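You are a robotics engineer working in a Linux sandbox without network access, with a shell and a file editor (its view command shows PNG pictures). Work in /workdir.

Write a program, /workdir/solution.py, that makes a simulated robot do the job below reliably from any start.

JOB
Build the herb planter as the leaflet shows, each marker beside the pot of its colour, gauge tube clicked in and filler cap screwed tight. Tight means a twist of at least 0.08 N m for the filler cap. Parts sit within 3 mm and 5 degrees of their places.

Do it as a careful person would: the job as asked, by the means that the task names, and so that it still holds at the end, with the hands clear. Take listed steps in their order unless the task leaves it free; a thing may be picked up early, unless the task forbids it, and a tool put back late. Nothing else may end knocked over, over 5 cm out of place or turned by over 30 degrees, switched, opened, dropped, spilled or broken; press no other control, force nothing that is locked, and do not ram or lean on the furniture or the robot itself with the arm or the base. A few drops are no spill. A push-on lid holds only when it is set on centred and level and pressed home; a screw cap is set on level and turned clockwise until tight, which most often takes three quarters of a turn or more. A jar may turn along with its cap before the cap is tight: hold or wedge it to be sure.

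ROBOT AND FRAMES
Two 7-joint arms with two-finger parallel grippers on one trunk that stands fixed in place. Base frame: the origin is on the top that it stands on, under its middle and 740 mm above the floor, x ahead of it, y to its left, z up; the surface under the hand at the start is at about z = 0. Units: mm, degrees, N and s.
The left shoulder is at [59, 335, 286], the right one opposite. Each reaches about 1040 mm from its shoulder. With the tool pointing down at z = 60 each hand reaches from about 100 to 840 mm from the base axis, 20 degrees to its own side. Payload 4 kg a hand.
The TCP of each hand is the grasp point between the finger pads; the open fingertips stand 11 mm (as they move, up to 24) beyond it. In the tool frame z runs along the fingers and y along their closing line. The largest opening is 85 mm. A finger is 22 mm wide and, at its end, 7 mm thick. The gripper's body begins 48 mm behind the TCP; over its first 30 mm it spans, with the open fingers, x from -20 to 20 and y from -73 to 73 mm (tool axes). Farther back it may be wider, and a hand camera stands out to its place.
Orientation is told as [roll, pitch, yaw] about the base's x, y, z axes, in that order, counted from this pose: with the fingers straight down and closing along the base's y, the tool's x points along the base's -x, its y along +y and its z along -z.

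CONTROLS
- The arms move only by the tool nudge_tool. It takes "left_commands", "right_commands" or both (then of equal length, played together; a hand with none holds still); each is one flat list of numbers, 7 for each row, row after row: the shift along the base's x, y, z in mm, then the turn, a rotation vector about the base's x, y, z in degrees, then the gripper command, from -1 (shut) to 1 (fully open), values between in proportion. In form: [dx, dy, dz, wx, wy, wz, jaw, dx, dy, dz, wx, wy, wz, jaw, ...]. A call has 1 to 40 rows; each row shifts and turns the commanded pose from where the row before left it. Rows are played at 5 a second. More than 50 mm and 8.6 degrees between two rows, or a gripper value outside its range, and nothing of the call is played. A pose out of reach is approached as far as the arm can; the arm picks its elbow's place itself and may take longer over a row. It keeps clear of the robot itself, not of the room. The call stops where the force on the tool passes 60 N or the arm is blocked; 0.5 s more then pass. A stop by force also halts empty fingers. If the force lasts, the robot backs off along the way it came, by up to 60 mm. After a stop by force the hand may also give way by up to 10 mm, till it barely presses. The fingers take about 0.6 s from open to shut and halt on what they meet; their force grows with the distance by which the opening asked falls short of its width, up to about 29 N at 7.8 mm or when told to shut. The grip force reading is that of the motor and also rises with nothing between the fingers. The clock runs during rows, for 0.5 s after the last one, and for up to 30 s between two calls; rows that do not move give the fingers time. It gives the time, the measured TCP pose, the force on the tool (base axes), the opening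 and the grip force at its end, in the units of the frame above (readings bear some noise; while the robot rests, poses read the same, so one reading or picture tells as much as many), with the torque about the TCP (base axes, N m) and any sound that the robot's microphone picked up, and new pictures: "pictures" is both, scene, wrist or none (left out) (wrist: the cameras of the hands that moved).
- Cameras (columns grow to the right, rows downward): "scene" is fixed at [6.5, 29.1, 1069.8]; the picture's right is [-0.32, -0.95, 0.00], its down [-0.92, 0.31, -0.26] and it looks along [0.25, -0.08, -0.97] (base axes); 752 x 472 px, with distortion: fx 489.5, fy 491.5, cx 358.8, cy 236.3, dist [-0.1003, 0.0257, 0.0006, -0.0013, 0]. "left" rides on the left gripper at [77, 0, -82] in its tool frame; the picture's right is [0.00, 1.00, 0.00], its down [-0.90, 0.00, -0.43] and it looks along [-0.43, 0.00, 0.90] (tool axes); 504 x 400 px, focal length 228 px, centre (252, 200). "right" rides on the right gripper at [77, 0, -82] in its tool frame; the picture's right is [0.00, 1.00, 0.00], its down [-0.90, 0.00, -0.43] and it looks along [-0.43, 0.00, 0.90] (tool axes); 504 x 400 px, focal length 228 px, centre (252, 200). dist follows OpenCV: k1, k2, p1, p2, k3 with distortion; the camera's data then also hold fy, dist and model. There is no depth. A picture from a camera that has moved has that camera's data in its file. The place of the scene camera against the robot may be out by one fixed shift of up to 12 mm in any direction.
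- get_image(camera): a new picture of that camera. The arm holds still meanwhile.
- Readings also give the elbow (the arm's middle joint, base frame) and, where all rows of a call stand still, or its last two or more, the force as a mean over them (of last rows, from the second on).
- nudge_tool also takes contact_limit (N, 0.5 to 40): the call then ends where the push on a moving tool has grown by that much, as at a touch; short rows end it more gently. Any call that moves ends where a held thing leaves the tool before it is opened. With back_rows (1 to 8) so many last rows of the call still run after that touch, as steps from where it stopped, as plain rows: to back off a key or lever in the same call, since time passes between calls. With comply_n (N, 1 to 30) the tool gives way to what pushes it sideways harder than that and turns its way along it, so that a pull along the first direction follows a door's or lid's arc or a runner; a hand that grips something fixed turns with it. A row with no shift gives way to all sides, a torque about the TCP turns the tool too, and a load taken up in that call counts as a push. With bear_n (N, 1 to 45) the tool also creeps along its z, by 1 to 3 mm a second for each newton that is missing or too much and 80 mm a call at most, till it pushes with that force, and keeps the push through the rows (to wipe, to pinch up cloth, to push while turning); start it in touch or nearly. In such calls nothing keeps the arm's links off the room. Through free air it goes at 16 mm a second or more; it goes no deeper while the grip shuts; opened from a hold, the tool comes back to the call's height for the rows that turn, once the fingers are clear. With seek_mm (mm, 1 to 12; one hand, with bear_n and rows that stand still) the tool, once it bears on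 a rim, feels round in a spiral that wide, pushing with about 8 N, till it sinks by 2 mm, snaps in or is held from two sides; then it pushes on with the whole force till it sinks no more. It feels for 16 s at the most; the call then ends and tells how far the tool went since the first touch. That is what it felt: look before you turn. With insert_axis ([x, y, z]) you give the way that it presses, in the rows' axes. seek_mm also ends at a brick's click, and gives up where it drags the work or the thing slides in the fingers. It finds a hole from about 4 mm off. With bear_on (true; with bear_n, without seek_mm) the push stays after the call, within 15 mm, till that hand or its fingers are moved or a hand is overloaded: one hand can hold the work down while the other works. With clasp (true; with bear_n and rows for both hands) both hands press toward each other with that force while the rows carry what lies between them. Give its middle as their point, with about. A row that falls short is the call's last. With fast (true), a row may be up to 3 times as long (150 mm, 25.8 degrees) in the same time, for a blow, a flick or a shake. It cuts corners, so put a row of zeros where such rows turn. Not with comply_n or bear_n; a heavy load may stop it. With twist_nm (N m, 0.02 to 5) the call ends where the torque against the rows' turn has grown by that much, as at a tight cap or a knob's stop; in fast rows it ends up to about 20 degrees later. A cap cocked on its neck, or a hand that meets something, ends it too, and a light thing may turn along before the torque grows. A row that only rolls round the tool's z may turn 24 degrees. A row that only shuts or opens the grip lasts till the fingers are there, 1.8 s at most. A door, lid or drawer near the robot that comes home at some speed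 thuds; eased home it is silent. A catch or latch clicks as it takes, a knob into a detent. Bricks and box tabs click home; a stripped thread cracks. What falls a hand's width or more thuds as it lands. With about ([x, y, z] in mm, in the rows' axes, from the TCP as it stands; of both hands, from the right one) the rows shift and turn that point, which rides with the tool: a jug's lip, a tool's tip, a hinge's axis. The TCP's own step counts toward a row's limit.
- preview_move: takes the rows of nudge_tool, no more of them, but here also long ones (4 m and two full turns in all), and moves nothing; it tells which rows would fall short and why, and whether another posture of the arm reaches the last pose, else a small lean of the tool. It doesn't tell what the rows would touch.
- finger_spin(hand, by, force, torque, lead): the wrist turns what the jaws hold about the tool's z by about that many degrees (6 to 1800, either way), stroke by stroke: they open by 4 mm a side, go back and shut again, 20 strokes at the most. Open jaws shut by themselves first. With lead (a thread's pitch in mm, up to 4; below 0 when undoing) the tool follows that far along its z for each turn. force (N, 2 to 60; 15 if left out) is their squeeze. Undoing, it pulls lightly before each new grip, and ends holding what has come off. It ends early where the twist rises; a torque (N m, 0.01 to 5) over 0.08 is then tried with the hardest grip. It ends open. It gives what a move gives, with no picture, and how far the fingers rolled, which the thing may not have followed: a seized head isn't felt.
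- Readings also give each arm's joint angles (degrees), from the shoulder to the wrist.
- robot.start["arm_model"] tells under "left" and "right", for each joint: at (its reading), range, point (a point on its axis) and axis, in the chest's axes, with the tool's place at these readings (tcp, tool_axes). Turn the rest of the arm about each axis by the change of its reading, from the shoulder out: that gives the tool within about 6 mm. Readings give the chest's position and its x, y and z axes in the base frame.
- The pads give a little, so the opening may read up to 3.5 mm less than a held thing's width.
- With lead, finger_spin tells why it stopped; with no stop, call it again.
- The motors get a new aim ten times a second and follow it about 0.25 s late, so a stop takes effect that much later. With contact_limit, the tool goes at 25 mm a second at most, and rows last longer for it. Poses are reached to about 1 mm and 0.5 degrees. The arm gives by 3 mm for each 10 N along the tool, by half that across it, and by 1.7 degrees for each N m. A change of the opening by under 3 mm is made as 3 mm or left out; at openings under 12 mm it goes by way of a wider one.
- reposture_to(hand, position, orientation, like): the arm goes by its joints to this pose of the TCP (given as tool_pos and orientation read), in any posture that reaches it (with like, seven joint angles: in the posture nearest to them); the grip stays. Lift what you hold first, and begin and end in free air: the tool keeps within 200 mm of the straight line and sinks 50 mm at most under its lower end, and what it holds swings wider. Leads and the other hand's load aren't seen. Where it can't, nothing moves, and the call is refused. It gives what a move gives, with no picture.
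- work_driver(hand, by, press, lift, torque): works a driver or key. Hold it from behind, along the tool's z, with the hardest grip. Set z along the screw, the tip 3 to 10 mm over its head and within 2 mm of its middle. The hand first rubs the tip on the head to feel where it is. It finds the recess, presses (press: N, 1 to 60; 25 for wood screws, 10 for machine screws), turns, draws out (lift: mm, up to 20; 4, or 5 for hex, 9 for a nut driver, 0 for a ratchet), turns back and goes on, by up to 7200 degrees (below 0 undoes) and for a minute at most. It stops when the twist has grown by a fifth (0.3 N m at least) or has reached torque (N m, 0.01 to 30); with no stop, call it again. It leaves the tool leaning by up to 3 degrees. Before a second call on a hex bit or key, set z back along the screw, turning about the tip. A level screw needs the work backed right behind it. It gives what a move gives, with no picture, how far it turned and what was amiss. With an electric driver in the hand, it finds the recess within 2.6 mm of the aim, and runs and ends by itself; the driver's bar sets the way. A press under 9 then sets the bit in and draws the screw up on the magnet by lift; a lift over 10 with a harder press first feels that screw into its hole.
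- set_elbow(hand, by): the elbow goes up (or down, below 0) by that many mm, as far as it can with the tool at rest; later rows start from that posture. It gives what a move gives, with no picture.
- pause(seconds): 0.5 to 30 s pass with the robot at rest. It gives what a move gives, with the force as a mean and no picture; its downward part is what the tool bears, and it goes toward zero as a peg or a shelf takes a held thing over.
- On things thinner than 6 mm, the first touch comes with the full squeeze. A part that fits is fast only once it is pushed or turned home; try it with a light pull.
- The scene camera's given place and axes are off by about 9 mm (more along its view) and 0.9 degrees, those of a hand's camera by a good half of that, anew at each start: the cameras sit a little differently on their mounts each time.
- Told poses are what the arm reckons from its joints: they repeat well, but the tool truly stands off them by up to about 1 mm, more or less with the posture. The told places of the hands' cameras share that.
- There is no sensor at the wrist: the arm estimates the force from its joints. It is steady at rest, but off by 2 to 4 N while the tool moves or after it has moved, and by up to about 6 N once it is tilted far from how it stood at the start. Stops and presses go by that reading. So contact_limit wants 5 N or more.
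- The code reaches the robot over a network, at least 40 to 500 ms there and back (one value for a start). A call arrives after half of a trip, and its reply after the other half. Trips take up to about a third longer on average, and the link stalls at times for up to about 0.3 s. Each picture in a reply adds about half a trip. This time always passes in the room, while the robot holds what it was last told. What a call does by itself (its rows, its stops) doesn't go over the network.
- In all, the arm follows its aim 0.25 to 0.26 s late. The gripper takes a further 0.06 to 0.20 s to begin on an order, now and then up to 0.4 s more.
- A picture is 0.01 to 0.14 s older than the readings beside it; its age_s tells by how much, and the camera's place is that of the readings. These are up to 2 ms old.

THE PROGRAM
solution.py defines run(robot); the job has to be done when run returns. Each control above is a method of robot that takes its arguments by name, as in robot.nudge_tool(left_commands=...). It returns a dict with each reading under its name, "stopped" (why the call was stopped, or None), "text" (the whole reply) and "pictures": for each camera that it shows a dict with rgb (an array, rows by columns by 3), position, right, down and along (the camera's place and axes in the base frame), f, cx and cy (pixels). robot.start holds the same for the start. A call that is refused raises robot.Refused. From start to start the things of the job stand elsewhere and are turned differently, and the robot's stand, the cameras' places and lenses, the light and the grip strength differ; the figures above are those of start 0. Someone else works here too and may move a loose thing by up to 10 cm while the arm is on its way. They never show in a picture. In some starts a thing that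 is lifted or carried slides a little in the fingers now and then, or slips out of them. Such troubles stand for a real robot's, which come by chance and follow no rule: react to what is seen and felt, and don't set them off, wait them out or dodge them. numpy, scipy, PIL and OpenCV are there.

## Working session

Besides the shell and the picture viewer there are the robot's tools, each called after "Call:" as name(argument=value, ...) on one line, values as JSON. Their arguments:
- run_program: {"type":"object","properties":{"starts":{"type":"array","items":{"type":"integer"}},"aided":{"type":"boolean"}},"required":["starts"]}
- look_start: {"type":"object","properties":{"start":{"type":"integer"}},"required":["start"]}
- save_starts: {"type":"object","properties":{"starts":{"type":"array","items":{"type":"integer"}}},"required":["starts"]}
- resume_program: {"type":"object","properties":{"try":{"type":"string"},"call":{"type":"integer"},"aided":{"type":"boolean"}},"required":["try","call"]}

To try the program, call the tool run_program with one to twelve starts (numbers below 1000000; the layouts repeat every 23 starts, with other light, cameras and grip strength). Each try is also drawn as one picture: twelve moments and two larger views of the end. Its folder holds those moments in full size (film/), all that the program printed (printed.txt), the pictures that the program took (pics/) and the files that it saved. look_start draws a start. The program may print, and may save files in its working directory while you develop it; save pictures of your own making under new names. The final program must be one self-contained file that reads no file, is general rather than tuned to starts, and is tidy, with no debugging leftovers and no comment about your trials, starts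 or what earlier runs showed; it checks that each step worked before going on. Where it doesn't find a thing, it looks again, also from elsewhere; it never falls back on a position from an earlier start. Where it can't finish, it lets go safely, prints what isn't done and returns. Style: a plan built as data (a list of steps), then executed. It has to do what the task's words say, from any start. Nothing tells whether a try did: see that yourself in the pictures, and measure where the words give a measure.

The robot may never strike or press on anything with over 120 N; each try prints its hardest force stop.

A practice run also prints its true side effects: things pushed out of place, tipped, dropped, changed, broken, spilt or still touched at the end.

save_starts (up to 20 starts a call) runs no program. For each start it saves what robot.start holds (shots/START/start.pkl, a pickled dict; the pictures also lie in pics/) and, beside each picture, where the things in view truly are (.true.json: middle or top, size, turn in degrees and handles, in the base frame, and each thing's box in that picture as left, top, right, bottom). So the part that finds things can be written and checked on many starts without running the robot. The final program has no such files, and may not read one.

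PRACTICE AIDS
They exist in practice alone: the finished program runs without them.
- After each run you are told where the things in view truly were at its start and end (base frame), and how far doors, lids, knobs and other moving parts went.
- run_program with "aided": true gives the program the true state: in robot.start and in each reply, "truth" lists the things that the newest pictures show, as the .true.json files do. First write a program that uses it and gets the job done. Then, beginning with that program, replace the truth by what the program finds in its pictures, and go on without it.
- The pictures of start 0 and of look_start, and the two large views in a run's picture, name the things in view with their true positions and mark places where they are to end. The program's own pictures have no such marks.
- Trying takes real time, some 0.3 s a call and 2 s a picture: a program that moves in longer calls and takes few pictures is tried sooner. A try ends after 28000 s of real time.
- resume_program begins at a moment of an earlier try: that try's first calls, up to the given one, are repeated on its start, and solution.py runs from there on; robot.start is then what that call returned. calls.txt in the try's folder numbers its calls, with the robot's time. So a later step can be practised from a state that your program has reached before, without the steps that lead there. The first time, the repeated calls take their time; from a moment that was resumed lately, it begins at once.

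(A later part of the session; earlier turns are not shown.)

```bash
cd /workdir; ls; wc -l src/*.py; cat src/50_room.py
```

```text
__pycache__
a1.py
a2.py
a3.py
a4.py
a5.py
a6.py
a7.py
b1.py
b2.py
b3.py
b4.py
b5.py
b6.py
b7.py
b8.py
b9.py
c1.py
dev.py
dims.py
drops.py
dry.py
ed.py
lib0.py
lib1.py
live.py
mk.sh
off.py
old
ov.py
pics
plot.py
resurvey.py
runs
runs_io.py
shots
solution.py
src
start0
summ.py
svcmp.py
tools.py
v
   195 src/10_geom.py
   144 src/20_parts.py
   172 src/30_arm.py
    34 src/35_hand.py
   282 src/40_sight.py
    99 src/45_search.py
   149 src/50_room.py
    13 src/55_table.py
   252 src/60_bench.py
   240 src/65_grasp.py
   457 src/70_job.py
    32 src/80_plan.py
    21 src/90_run.py
    47 src/dbg.py
    56 src/x_drop.py
    35 src/x_high.py
    48 src/x_mech.py
    14 src/x_mech2.py
    29 src/x_mechlib.py
    40 src/x_old_run.py
    21 src/x_prev.py
    66 src/x_run.py
    40 src/x_survey.py
    36 src/x_survey2.py
  2522 total


# ---------------------------------------------------------------- the room and ways through it

CELL, MAP_CORNER, MAP_CELLS = 2.0, vec(-400, -1200), (750, 1200)
WALL, ARMS_APART = 3000.0, 110.0
RISES = (0, 20, 40, 60, 80, 110, 150, 210, 280)
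DETOURS = ((), (0.5,), (0, 1))      # at which shares of a swing the arm passes its stretched posture


class Relief:
    """How high things stand over each spot of the table."""

    def __init__(self, table, placed_shapes, least=0.0):
        self.heights = np.full(MAP_CELLS, least, np.float32)
        self.grown = {}
        for lump in Shape().cone(0, 400, 52, at=(60, 330)).cone(0, 400, 52, at=(60, -330)).box(0, WALL, 190, 40, (-210, 0)).lumps():
            self.add(lump)
        self.heights[:, :self.cells(table(vec(0, -600, 0)))[1]] = WALL
        self.heights[:self.cells(vec(-200, 0))[0]] = WALL
        self.heights[self.cells(table(vec(420, 0, 0)))[0]:] = np.maximum(self.heights[-1], 230)
        for shape, pose in placed_shapes:
            for lump in shape.lumps():
                self.add(pose(lump))

    @staticmethod
    def cells(points):
        index = np.clip(np.rint((points[..., :2] - MAP_CORNER) / CELL), 0, np.subtract(MAP_CELLS, 1)).astype(int)
        return index[..., 0], index[..., 1]

    def add(self, lump):
        rows, columns = self.cells(lump)
        patch = self.heights[rows.min():rows.max() + 1, columns.min():columns.max() + 1]
        inside = np.zeros(patch.shape, np.uint8)
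        cv2.fillConvexPoly(inside, cv2.convexHull(np.int32(np.c_[columns - columns.min(), rows - rows.min()])), 1)
        np.maximum(patch, inside * np.float32(lump[:, 2].max()), out=patch)

    def headroom(self, points, margin):
        """How far each point is above all that stands within margin of it; a margin below 0 trims the things instead."""
        if margin not in self.grown:
            grow, reach = cv2.dilate if margin > 0 else cv2.erode, int(round(abs(margin) / CELL))
            square = round(0.36 * reach)
            grown = grow(self.heights, np.ones((2 * square + 1,) * 2, np.uint8))
            self.grown[margin] = grow(grown, cv2.getStructuringElement(cv2.MORPH_CROSS, (3, 3)), iterations=reach - square)
        return points[..., 2] - self.grown[margin][self.cells(points)]


def bones(arm, joints):
    """Points along the arm from the shoulder to the fingers; it is about 50 mm thick round them."""
    elbow, wrist, tool = arm.forward(joints)
    chain = [arm.shoulder, elbow, wrist, tool(vec(0, 0, -120))]
    t = np.linspace(0, 1, 9)[:, None]
    hand = tool([[70, 0, -100], [0, 30, -60], [0, -30, -60], [0, 0, -20]])
    return np.vstack([a + t * (b - a) for a, b in zip(chain, chain[1:])] + [hand])


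class Mover:
    """Takes the hands from place to place, clear of the things on the table and of each other."""

    def __init__(self, robot):
        self.robot = robot
        self.arms = [Arm(robot, name) for name in ("right", "left")]

    def other(self, arm):
        return self.arms[arm is self.arms[0]]

    def leeway(self, arm, joints, relief, other_joints=PARKED, swivel=50):
        """How much nearer the arm might come to the other one; below 0 where it meets that or anything else.

        In straight moves the arm may swivel its elbow of its own accord, the farther the more cramped its posture is.
        """
        own = bones(arm, joints)
        elbow, wrist = own[8] - arm.shoulder, own[17] - arm.shoulder
        swivelled = [arm.shoulder + turn(unit(wrist) * way * (10 + swivel * min(cramp(joints), 1))) @ elbow for way in (-1, 1)]
        if relief.headroom(own[12:27], 52).min() < 52 or relief.headroom(np.vstack([own[4:12], swivelled]), 70).min() < -400:
            return -1.0
        return np.linalg.norm(own[:, None] - bones(self.other(arm), other_joints), axis=2).min() - ARMS_APART

    def is_free(self, arm, joints, relief, load=()):
        tool = arm.forward(joints)[2]
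        points = np.vstack([hand_points(round(arm.width))[::3], *load])
        return relief.headroom(tool(points), 14).min() > 15 and self.leeway(arm, joints, relief, self.other(arm).joints, 0) > 0

    def way_is_free(self, arm, postures, relief, load):
        for start, end in zip(postures, postures[1:]):
            steps = np.linspace(start, end, int(np.abs((end - start) * vec(1, 1, 1, 1, .5, .7, .3)).max() / 2) + 3)
            if not all(self.is_free(arm, joints, relief, load) for joints in steps[1:]):
                return False
        return True

    def swing(self, arm, target, depth=0):
        """Go by the joints; a way that the robot refuses is taken in halves, and at last in straight pieces."""
        try:
            arm.swing(target)
        except self.robot.Refused:
            log("   refused", arm.joints, arm.inverse(target), target.p)  #dbg
            if depth == 2:
                return arm.move(target)
            self.swing(arm, arm.forward((arm.joints + arm.inverse(target)[0]) / 2)[2], depth + 1)
            self.swing(arm, target, depth + 1)

    def find_way(self, arm, target, relief, load):
        """The poses of a free way to target: one over the hand, any on a detour, and one over target."""
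        for shares, (up, down) in itertools.product(DETOURS, sorted(itertools.product(RISES, repeat=2), key=sum)):
            start, end = arm.aim.raised(up), target.raised(down)
            (first, first_strain), (last, strain) = arm.inverse(start) if up else (arm.joints, 0), arm.inverse(end)
            detour = [STRETCHED + (first + share * (last - first)) * vec(1, 0, 0, 0, 0, 0, 1) for share in shares]
            if (max(first_strain, strain) < 1.3 and self.is_free(arm, first, relief, load) and self.is_free(arm, last, relief, load)
                    and self.way_is_free(arm, [first, *detour, last], relief, load)):
                return start, [arm.forward(joints)[2] for joints in detour], end
        return None

    def travel(self, arm, target, relief, load=()):
        """Go up as far as needed, across, and down to target. load holds points of what the hand carries."""
        way = self.find_way(arm, target, relief, load)
        if not way and arm.refuge:
            log("   back to refuge", arm.aim.p, arm.refuge.p)  #dbg
            refuge, arm.refuge = arm.refuge, None
            arm.move(refuge)
            way = self.find_way(arm, target, relief, load)
        if not way:
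            raise Trouble(f"the {arm.name} arm has no free way")
        start, detour, end = way
        rises, sinks = start.p[2] > arm.aim.p[2], end.p[2] > target.p[2]
        if not detour and np.linalg.norm((target.p - start.p)[:2]) < 160 and likeness(target, start) > 2.9:
            arm.refuge = end
            return arm.move(*[start] * int(rises), *[end] * int(sinks), target, picture=True)
        if rises:
            arm.move(start)
        for pose in detour + [end]:
            self.swing(arm, pose)
        arm.refuge = end
        if sinks:
            arm.move(target, picture=True)

    def viewpoint(self, arm, spot, distance, relief, dislike, slant):
        """The easiest pose from which the hand's camera looks down on spot at about this slant, if there is one."""
        options = []
        for yaw, pitch in itertools.product(range(0, 360, 15), (10, -5, 25, -20, 40)):
            R = tool_pose((0, 0, 0), yaw, pitch).R
            pose = Pose(R, spot - R @ (distance * turn([0, -10, 0])[:, 2] + arm.mount.p))
            joints, strain = arm.inverse(pose)
            if strain < 0.9:
                cost = 2 * strain + abs(abs(pitch - 10) - slant) / 25 + np.abs(joints - arm.joints).max() / 300 + dislike(yaw)
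                options.append((cost, pose, joints))
        for _, pose, joints in sorted(options, key=lambda option: option[0]):
            if relief.headroom(pose(hand_points(85)), 28).min() > 22 and self.leeway(arm, joints, relief) > 25:
                return pose
        return None
```

```bash
cd /workdir; cat src/70_job.py
```

```text
# ---------------------------------------------------------------- handling

ATTEMPTS = 9
TOUCH = 6.0
LEAD, PRESS, TIGHT = 3.0, 4.0, 0.22     # the cap's thread in mm a turn, mm of push on it, and the twist to reach in N m
PECKS = [vec(np.cos(a), np.sin(a), 0) * r for r, count in ((0, 1), (1.2, 6), (2.3, 8), (3.5, 12))
         for a in sorted(np.arange(count) * 2 * np.pi / count, key=lambda a: abs(np.sin(a)))]


class Builder(Planner):
    """Picks parts up and builds them in."""

    def assembly(self, thing):
        """The shape of a thing with all that is built into it, and the other things, which may hide it."""
        parts, shape = [part for part in self.parts_of(thing) if part.kind is not TANK], Shape()
        for part in [thing, *parts]:
            shape.join(part.kind.shape, part.place.p * (part is not thing))
        return shape, self.shapes(thing, *parts)

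    def refit(self, thing, views):
        """Fit a thing to the pictures; gives the share of its edges that the newest of them shows."""
        kind, (shape, others) = thing.kind, self.assembly(thing)
        spread = (3, 3, 1.5, 0, 0, 3) if thing.pose.tilt > 30 else (3, 3, 1.5, kind.askew, kind.askew, 3 * bool(kind.period))
        was = thing.place  #dbg
        thing.place = refine(shape, thing.pose, views, spread, blockers=others, pivot=kind.pivot)[0]
        log("    refit", thing, len(views), "share %.2f" % edge_share(shape, thing.pose, views[-1:], others), "moved", six(was, thing.place), "z %.1f" % thing.place.p[2])  #dbg
        snap("refit_%s" % thing, views[-1:], [(shape, thing.place)], blockers=others)  #dbg
        return edge_share(shape, thing.pose, views[-1:], others)

    def look_at(self, arm, tool, spot):
        """A view of spot with the hand turned as tool."""
        relief = self.skyline()
        self.travel(arm, self.vantage(arm, tool, spot, relief, self.load(arm)), relief, self.load(arm))
        mark(arm, "vantage")  #dbg
        return self.look(arm)

    def approach(self, hold):
        """Look at a thing from aside and from just above; gives the rise from which the fingers can go down round it."""
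        arm, thing, kind = hold.arm, hold.thing, hold.thing.kind
        self.take_turn(arm)
        if arm.width > hold.opening + 5:
            arm.grip(hold.opening)
        planned = thing.pose
        views = [self.look_at(arm, hold.tool_for(planned), planned(kind.pivot))]
        if self.refit(thing, views) < kind.plain * (0.7 if planned is self.studied else 1):
            self.ghosts.append((kind, planned(kind.pivot)))
            raise Lost(thing, planned(kind.pivot))
        if thing.colour in POT_HOLES: log("    colours", ["%s %.2f" % (c, judge(kind, c, thing.pose, views, self.shapes(thing))) for c in POT_HOLES])  #dbg
        thing.place = max(spins(kind, thing.pose), key=lambda pose: likeness(pose, planned))
        if np.linalg.norm(thing.pose(kind.pivot) - planned(kind.pivot)) > 8 or likeness(thing.pose, planned) < 2.97:
            raise Trouble(f"the {thing} is not where it was")

        arm.opening = hold.opening
        top = thing.pose(kind.hull)[:, 2].max()
        rise = top + 8 - hold.tool_for(thing.pose)(hand_points(round(hold.width)))[:, 2].min()
        self.travel(arm, hold.tool_for(thing.pose).raised(rise), self.skyline())
        mark(arm, "over")  #dbg
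        views.append(self.look(arm))
        if self.refit(thing, views) < 0.25:
            raise Lost(thing, planned(kind.pivot))
        told_truth(self.robot, thing.pose(kind.pivot), thing.pose)  #dbg
        return rise

    def grasp(self, hold):
        arm, thing = hold.arm, hold.thing
        self.attempt = arm, hold.tool_for(thing.pose)
        rise = self.approach(hold)
        tool = hold.tool_for(thing.pose)
        arm.move(tool.raised(rise), step=5)
        left = arm.feel(tool, 10)
        if left > 3:
            raise Missed(thing, f"the fingers met something beside the {thing}")
        arm.opening = 0.0
        arm.play([], hold=4, picture=True)
        mark(arm, "shut")  #dbg
        log("    shut on %.1f" % arm.width, arm.read("grip_force"), "left %.1f" % left, six(tool, arm.told()))  #dbg
        if not hold.narrowest < arm.width < hold.width + 2.5:
            width = arm.width
            arm.grip(hold.opening)
            raise Missed(thing, f"the fingers shut to {width:.0f} mm on the {thing}")
        view = self.look(arm)
        hold.inside = hold.inside.shifted(((view.tool.inv() @ thing.pose).p - hold.inside.p) * (1, 0, 1))   # the pads centre it
        hold.seen = self.fit_in_hand(hold, hold.inside, view, (3, 2, 1.5, 1.5), self.shapes(thing))[0]
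        self.hold, thing.place = hold, None
        free = refine(thing.kind.shape, view.tool @ hold.inside, [view], (0.01, 2, 0, 0, 0, 0), (3, 2, 1.5, 1.5), self.shapes(thing), view.tool.R)  #dbg
        log("    in hand support %.2f" % free[1], "y %.1f" % ((view.tool.inv() @ free[0]).p - hold.inside.p)[1], six(hold.inside, hold.seen))  #dbg
        snap("shut_%s" % thing, [view], [(thing.kind.shape, view.tool @ hold.inside)])  #dbg

    @staticmethod
    def fit_in_hand(hold, inside, view, radii, blockers=()):
        """The pose in the tool's frame that the picture shows of a held part, free to slide down between the pads."""
        kind, pose = hold.thing.kind, view.tool @ inside
        if hold.level and kind is not DECK:
            pose, support = refine(kind.shape, pose, [view], (0, 0, 5, 0, 0, 0), radii, blockers, pose.R)
        else:
            pad = inside.inv()(vec(0, 0, fingertip(hold.width) - PAD_DEPTH))
            pose, support = refine(kind.shape, pose, [view], (2, 0.3, 4, 0, 5, 0), radii, blockers, view.tool.R, pad)
        return view.tool.inv() @ pose, support

    def watch_hold(self, view):
        """See whether the held part has slid; gives the view without it."""
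        hold = self.hold
        shape = hold.thing.kind.shape
        before = refine(shape, view.tool @ hold.seen, [view], (0,) * 6, (1.5,))[1]
        seen, support = self.fit_in_hand(hold, hold.seen, view, (8, 6, 4, 3, 2, 1.5))
        slid = seen @ hold.seen.inv() @ hold.inside
        log("    held %.2f / %.2f" % (before, support), "width", hold.arm.width, six(hold.inside, slid))  #dbg
        shift = (hold.inside.inv() @ slid).p
        if support > before + 0.12 and np.linalg.norm(shift) > 1 and not (hold.level and shift[2] > 0):
            log("    SLID")  #dbg
            snap("slid_%s" % hold.thing, [view], [(shape, view.tool @ seen), (shape, view.tool @ hold.seen)])  #dbg
            hold.inside, hold.seen = slid, seen
        return view.without([(shape, view.tool @ hold.inside)])

    def aim_for(self, goals, relief, dislike=lambda tool: 0):
        """Which of the goals suits the arm, and how far over it the held part is clear of all else."""
        hold = self.hold
        cost, which = self.best_goal(hold, goals, relief, dislike)
        if cost == np.inf:
            hold.troubles += 1
            raise Trouble(f"the {hold.thing} cannot be set down as it is held")
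        tool = hold.tool_for(goals[which])
        self.attempt = hold.arm, tool
        rise = 7 - min(0, relief.headroom(tool(np.vstack(hold.load)), 4).min())
        log("    goal cost %.2f rise %.0f" % (cost, rise), hold.arm.inverse(tool)[0])  #dbg
        return which, rise

    def hover(self, step):
        """Bring the held part just over its seat; gives the seat, turned as suits the arm, and the rise above it."""
        hold, host = self.hold, step.host
        arm = hold.arm
        self.take_turn(arm)
        seats = spins(hold.thing.kind, step.seat)
        dislike = (lambda tool: -arm.inverse(tool)[0][6] / 100) if step.finish == "screw" else (lambda tool: 0)
        which, rise = self.aim_for([host.pose @ seat for seat in seats], self.relief(), dislike)
        seat, views = seats[which], []
        if hold.thing.kind is not DECK:
            views.append(self.watch_hold(self.look_at(arm, hold.tool_for(host.pose @ seat), (host.pose @ seat).p + UP * rise)))
            if self.refit(host, views) < 0.42:
                raise Lost(host, host.pose.p)
            log("    empty", self.is_seated(step, views))  #dbg
        self.travel(arm, hold.tool_for(host.pose @ seat).raised(rise), self.skyline(), hold.load)
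        mark(arm, "hover")  #dbg
        views.append(self.watch_hold(self.look(arm)))
        if hold.thing.kind is not DECK and self.refit(host, views) < 0.3:
            raise Lost(host, host.pose.p)
        return seat, rise

    def insert(self, step):
        """Lower the held part into its seat; where it meets a rim, try again a little aside."""
        hold = self.hold
        arm = hold.arm
        seat, rise = self.hover(step)
        tool = hold.tool_for(step.host.pose @ seat)
        axes = turn([0, 0, heading(tool.R[:, 1]) - 90])
        log("    foot seen off by", axes.T @ ((tool @ self.fit_in_hand(hold, hold.seen, self.look(arm), (4, 3, 2, 1.5, 1.5))[0]).p - (tool @ hold.inside).p))  #dbg
        for shift in PECKS:
            target = tool.shifted(axes @ shift)
            arm.move(Pose(arm.aim.R, (*arm.aim.p[:2], target.p[2] + rise)), target.raised(rise), step=5)
            left = arm.feel(target.raised(-6), TOUCH) - 6
            log("    lowered", shift, "left %.1f" % left, "off", axes.T @ (arm.told().p - target.p), "F", arm.read("ft_force"))  #dbg
            if arm.width < hold.narrowest:
                raise Trouble(f"the {hold.thing} has left the fingers")
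            if left < -5:
                break
            if left < step.slack:
                return
            rise = min(rise, left + 4)
        raise Lost(step.host, step.host.pose.p)

    def click(self):
        """Press the held part down, harder and harder, until it is heard to snap in."""
        arm = self.hold.arm
        start = arm.told().p[2]  #dbg
        slack = arm.read("ft_force")[2]
        for _ in range(9):
            if "snap" in str(arm.reply.get("heard")) or arm.read("ft_force")[2] > slack + 34:
                break
            arm.play(arm.path([arm.aim.raised(-4)], 2), hold=2)
            log("    pressed by %.1f" % (start - arm.told().p[2]), arm.read("ft_force"), arm.reply.get("heard"))  #dbg
        heard = "snap" in str(arm.reply.get("heard"))
        arm.relax()
        if not heard:
            raise Trouble(f"the {self.hold.thing} has not clicked in")

    def room_to_roll(self, way, relief):
        """By how many degrees the hand can roll about the upright, clockwise (way -1) or back (way 1)."""
        hold = self.hold
        for angle in range(0, 250, 10):
            tool = hold.arm.aim.spun(way * (angle + 10)).raised(25)
            if way * hold.arm.inverse(tool)[0][6] > 125 or self.rate(hold.arm, tool, hold.width, hold.width + 12, relief) > 5.5:
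                break
        return angle

    def twist(self, angle, **options):
        """Roll clockwise, pressing lightly and following the thread; gives the reason if it was stopped."""
        arm = self.hold.arm
        start = arm.aim.raised(arm.told().p[2] - arm.aim.p[2] - PRESS)
        turns = np.linspace(0, angle, int(np.ceil(angle / 4)) + 1)
        stopped = arm.play([start.spun(-a).raised(-a * LEAD / 360) for a in turns], hold=2, **options)
        log("    twist %.0f" % angle, "z %.1f" % arm.told().p[2], arm.joints, "T %.2f" % arm.read("ft_torque")[2], arm.read("ft_force"), "STOP" * bool(stopped))  #dbg
        return stopped

    def unhand(self):
        """Open the fingers round the cap; gives the twist that they held against it."""
        arm = self.hold.arm
        held = arm.read("ft_torque")[2]
        arm.relax()
        arm.grip(self.hold.width + 12)
        log("    unhand %.2f" % (held - arm.read("ft_torque")[2]), "z %.1f" % arm.told().p[2])  #dbg
        return held - arm.read("ft_torque")[2]

    def screw(self):
        """Turn the held cap clockwise, stroke by stroke, until it withstands a good twist."""
        arm, relief = self.hold.arm, self.relief()
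        slack = arm.read("ft_torque")[2]
        for _ in range(32):
            room = self.room_to_roll(-1, relief)
            if room < 20:
                self.unhand()
                back = self.room_to_roll(1, relief)
                if back < 30:
                    raise Trouble(f"the hand has no room to turn the {self.hold.thing}")
                arm.move(arm.aim.spun(back / 2), arm.aim.spun(back))
            elif self.twist(min(room, 60), twist_nm=0.2) or arm.read("ft_torque")[2] > slack + TIGHT:
                self.twist(4)
                if self.unhand() > TIGHT:
                    return
            else:
                continue
            slack = arm.read("ft_torque")[2]
            arm.grip(0)
        raise Trouble(f"the {self.hold.thing} does not come tight")

    def release(self):
        """Let go and rise; gives a view of the part that was held."""
        hold = self.hold
        arm = hold.arm
        hold.thing.place, self.hold = arm.told() @ hold.inside, None
        arm.grip(hold.width + NARROW)
        log("    open T %.2f" % arm.read("ft_torque")[2])  #dbg
        back = arm.aim.shifted(-14 * arm.aim.R[:, 2])
        arm.move(back, back.raised(36), step=12, picture=True)
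        mark(arm, "after")  #dbg
        return self.look(arm)

    def set_down(self, rest):
        """Set the held part down on the table, and see how it stays."""
        hold = self.hold
        arm, thing = hold.arm, hold.thing
        self.take_turn(arm)
        goals = hold.set_downs(rest)
        which, rise = self.aim_for(goals, self.relief())
        self.travel(arm, hold.tool_for(goals[which]).raised(rise + 10), self.skyline(), hold.load)
        self.watch_hold(self.look(arm))
        left = arm.feel(hold.tool_for(goals[which]).raised(-6), TOUCH) - 6
        log("    set down, left %.1f" % left)  #dbg
        if left > 10:
            raise Trouble(f"something is in the way of the {thing}")
        arm.relax()
        view = self.release()
        snap("aside_%s" % thing, [view], [(thing.kind.shape, thing.pose)])  #dbg
        if not self.look_closely(thing, rest(thing.kind.pivot)):
            raise Lost(thing, rest.p)

    def put_away(self):
        """Set the held part down on a free spot, upright if it can be."""
        hold, relief = self.hold, self.relief()
        kind = hold.thing.kind
        for limit, way, spot in itertools.product((2, 6), ((0, 0), *kind.lying), self.free_spots(relief, hold.arm.aim.p)):
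            for rest in rests(kind, spot, relief, *way):
                if self.best_goal(hold, hold.set_downs(rest), relief)[0] < limit:
                    return self.set_down(rest)
        raise Trouble(f"there is no room to set the {hold.thing} down")

    def let_down(self):
        """Put away a part that has slipped and hangs on in the fingers by a thinner end."""
        hold, view = self.hold, self.look(self.hold.arm)
        hold.width, hold.level = hold.arm.width, False
        slid = [view.tool.inv() @ (view.tool @ hold.inside).raised(-depth) for depth in range(0, 48, 4)]
        hold.inside = hold.seen = max((self.fit_in_hand(hold, inside, view, (8, 6, 4, 3, 2)) for inside in slid), key=lambda fit: fit[1])[0]
        log("  HANGS by", hold.width, six(slid[0], hold.inside))  #dbg
        snap("hangs_%s" % hold.thing, [view], [(hold.thing.kind.shape, view.tool @ hold.inside)])  #dbg
        self.put_away()

    def drag(self, thing):
        """Draw a part that the fingers cannot get round into the open, with their tips on top of it."""
        arm, tool, shift = self.drag_route(thing)
        self.attempt, around = (arm, tool), thing.pose.p + shift
        log("   drag", arm.name, tool.p, shift)  #dbg
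        self.take_turn(arm)
        arm.grip(0)
        self.travel(arm, tool.raised(15), self.skyline())
        arm.feel(tool.raised(-12), 5, step=2)
        arm.move(arm.aim.shifted(shift), step=3)
        arm.move(arm.aim.raised(40))
        self.hunt(thing, around)

    def fetch(self, step):
        """Take a step's part in a hold that suits its seat, by way of the table where that is needed."""
        thing = step.part
        for _ in range(5):
            hold, rest = self.route(thing, spins(thing.kind, step.host.pose @ step.seat))
            log("  ", hold.arm.name, "at", thing.pose.p, "tilt %.0f lean %.0f" % (thing.pose.tilt, 180 - hold.tool_for(thing.pose).tilt), "width", hold.width, "opening", hold.opening, hold.arm.inverse(hold.tool_for(thing.pose))[0])  #dbg
            self.grasp(hold)
            hold.arm.move(hold.arm.aim.raised(24), step=8)
            inject(self, hold)  #dbg
            if rest is None:
                return
            self.set_down(rest)
        raise Trouble(f"no grasp takes the {thing} to its place")

    def look_over(self, host):
        """Views of the tank or the deck from all round, to which it is fitted anew."""
        views = self.circle_round(self.arm_for(host.pose.p), host.pose)
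        if not views or self.refit(host, views) < 0.3:
            raise Lost(host, host.pose.p)
        return views

    def is_seated(self, step, views):
        """Whether the pictures show a step's part where it belongs."""
        kind, others, goal = step.part.kind, self.shapes(step.part), step.goal
        pose = refine(kind.shape, goal, views, (2,) * 6, blockers=others, pivot=kind.pivot)[0]
        log("    check", step.part, len(views), "share %.2f judge %.2f" % (edge_share(kind.shape, pose, views, others), judge(kind, step.part.colour, pose, views, others)), six(goal, pose))  #dbg
        return (edge_share(kind.shape, pose, views, others) > 0.33 and likeness(pose, goal) > 2.992
                and np.linalg.norm(pose(kind.pivot) - goal(kind.pivot)) < 3)

    def confirm(self, step, views):
        """Make sure that a part is in its seat; one that turns up elsewhere has to be built in again."""
        thing, host = step.part, step.host
        if not (views and self.is_seated(step, views) or self.is_seated(step, self.look_over(host))):
            thing.host, thing.place, thing.built = None, step.goal, False
            if self.hunt(thing, step.goal.p) and np.linalg.norm(thing.pose.p - step.goal.p) > 4:
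                step.placed = False
                raise Trouble(f"the {thing} is not in its seat")
            print(f"The {thing} was felt to go in, but the pictures do not bear that out.")
            log("  UNCONFIRMED", thing)  #dbg
        told_truth(self.robot, step.goal.p, host.pose)  #dbg
        snap("after_%s" % thing, views, [(thing.kind.shape, step.goal)], blockers=self.shapes(thing))  #dbg
        if thing.kind is DECK:
            thing.place, host.host, host.place = step.goal, thing, step.seat.inv()
        else:
            thing.host, thing.place = host, step.seat
        thing.built = True

    def build_in(self, step):
        """Go on with a step from wherever it stands."""
        thing, views = step.part, []
        if not step.placed:
            if self.hold is None:
                self.fetch(step)
            self.insert(step)
            step.placed = True
        elif step.finish and not thing.built:
            holds = self.holds(thing, thing.pose, self.relief(thing))
            if not holds:
                raise Trouble(f"the {thing} cannot be reached in its place")
            self.grasp(holds[0][1])
        if self.hold:
            try:
                if step.finish:
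                    getattr(self, step.finish)()
            finally:
                views.append(self.release())
                thing.place = step.goal
            if step.finish == "screw":
                self.settle(step.host, step.goal.p, views[0])
        self.confirm(step, views)

    def settle(self, host, centre, view):
        """Find the host again, which may have turned along about this centre."""
        turned = [nudged(host.pose, vec(0, 0, 0, 0, 0, -angle), host.pose.inv()(centre), np.eye(3)) for angle in range(0, 70, 2)]
        fits = [refine(host.kind.shape, pose, [view], (3, 3, 0, 0, 0, 2), (8, 5, 3, 2), self.shapes(*self.things)) for pose in turned]
        log("    settled", six(host.pose, max(fits, key=lambda fit: fit[1])[0]), "%.2f" % max(f[1] for f in fits))  #dbg
        host.place = max(fits, key=lambda fit: fit[1])[0]

    def recover(self, step, trouble):
        """Get back to a known state after a trouble."""
        hold, thing = self.hold, step.part
        if hold and 3 < hold.arm.grip(0) < hold.narrowest:
            return self.let_down()
        if hold and hold.arm.width < hold.narrowest:
            self.hold, self.fell_at = None, hold.arm.told().p
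            log("  DROPPED at", self.fell_at)  #dbg
            if np.linalg.norm((self.fell_at - step.goal.p)[:2]) < 50 and self.is_seated(step, self.look_over(step.host)):
                thing.place, step.placed = step.goal, True
            return
        if self.attempt:
            self.failures.append(self.attempt)
            self.attempt = None
        if isinstance(trouble, Lost) and trouble.thing is thing and step.placed:
            self.look_over(step.host)
            thing.place = step.goal
        elif isinstance(trouble, Lost):
            self.hunt(trouble.thing, trouble.around)
        elif isinstance(trouble, Hemmed) and thing.place is self.studied:
            self.drag(thing)
        elif isinstance(trouble, Hemmed):
            self.hunt(thing, thing.pose.p)
        if hold:
            hold.troubles += 1
            if hold.troubles > 1:
                self.put_away()

    def carry_out(self, step):
        """Do a step, mending what goes wrong on the way."""
        thing, trouble, self.fell_at, self.attempt = step.part, None, None, None
        for _ in range(ATTEMPTS):
            try:
                if trouble:
                    self.recover(step, trouble)
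                if self.hold is None and thing.place is None:
                    self.hunt(thing, self.table.p if self.fell_at is None else self.fell_at)
                    if thing.place is None:
                        raise Trouble(f"the {thing} is nowhere to be seen")
                return self.build_in(step)
            except (Trouble, self.robot.Refused) as new:
                log("  TROUBLE", new)  #dbg
                trouble = new
        raise Trouble(str(trouble))

    def carry_out_all(self, steps):
        """Do steps whose order is free; one that fails is taken up again after the others."""
        put_off = []
        for step in steps:
            try:
                self.carry_out(step)
            except Trouble:
                put_off.append(step)
                if self.hold:
                    self.put_away()
        for step in put_off:
            self.carry_out(step)

    def inspect(self, steps):
        """Look over what these steps have built, and go back to any part that is not seen in its seat."""
        try:
            views = self.look_over(steps[0].host)
        except Trouble:
            views = []
        for step in steps:
            if not (views and self.is_seated(step, views)):
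                self.carry_out(step)

    def leave(self):
        """Set down what is still held and take the hands away."""
        if self.hold:
            try:
                self.put_away()
            except Trouble:
                if self.hold:
                    self.hold.arm.feel(self.hold.arm.aim.raised(-self.hold.arm.aim.p[2]), TOUCH)
                    self.release()
        for arm in self.arms:
            self.take_turn(arm)
```

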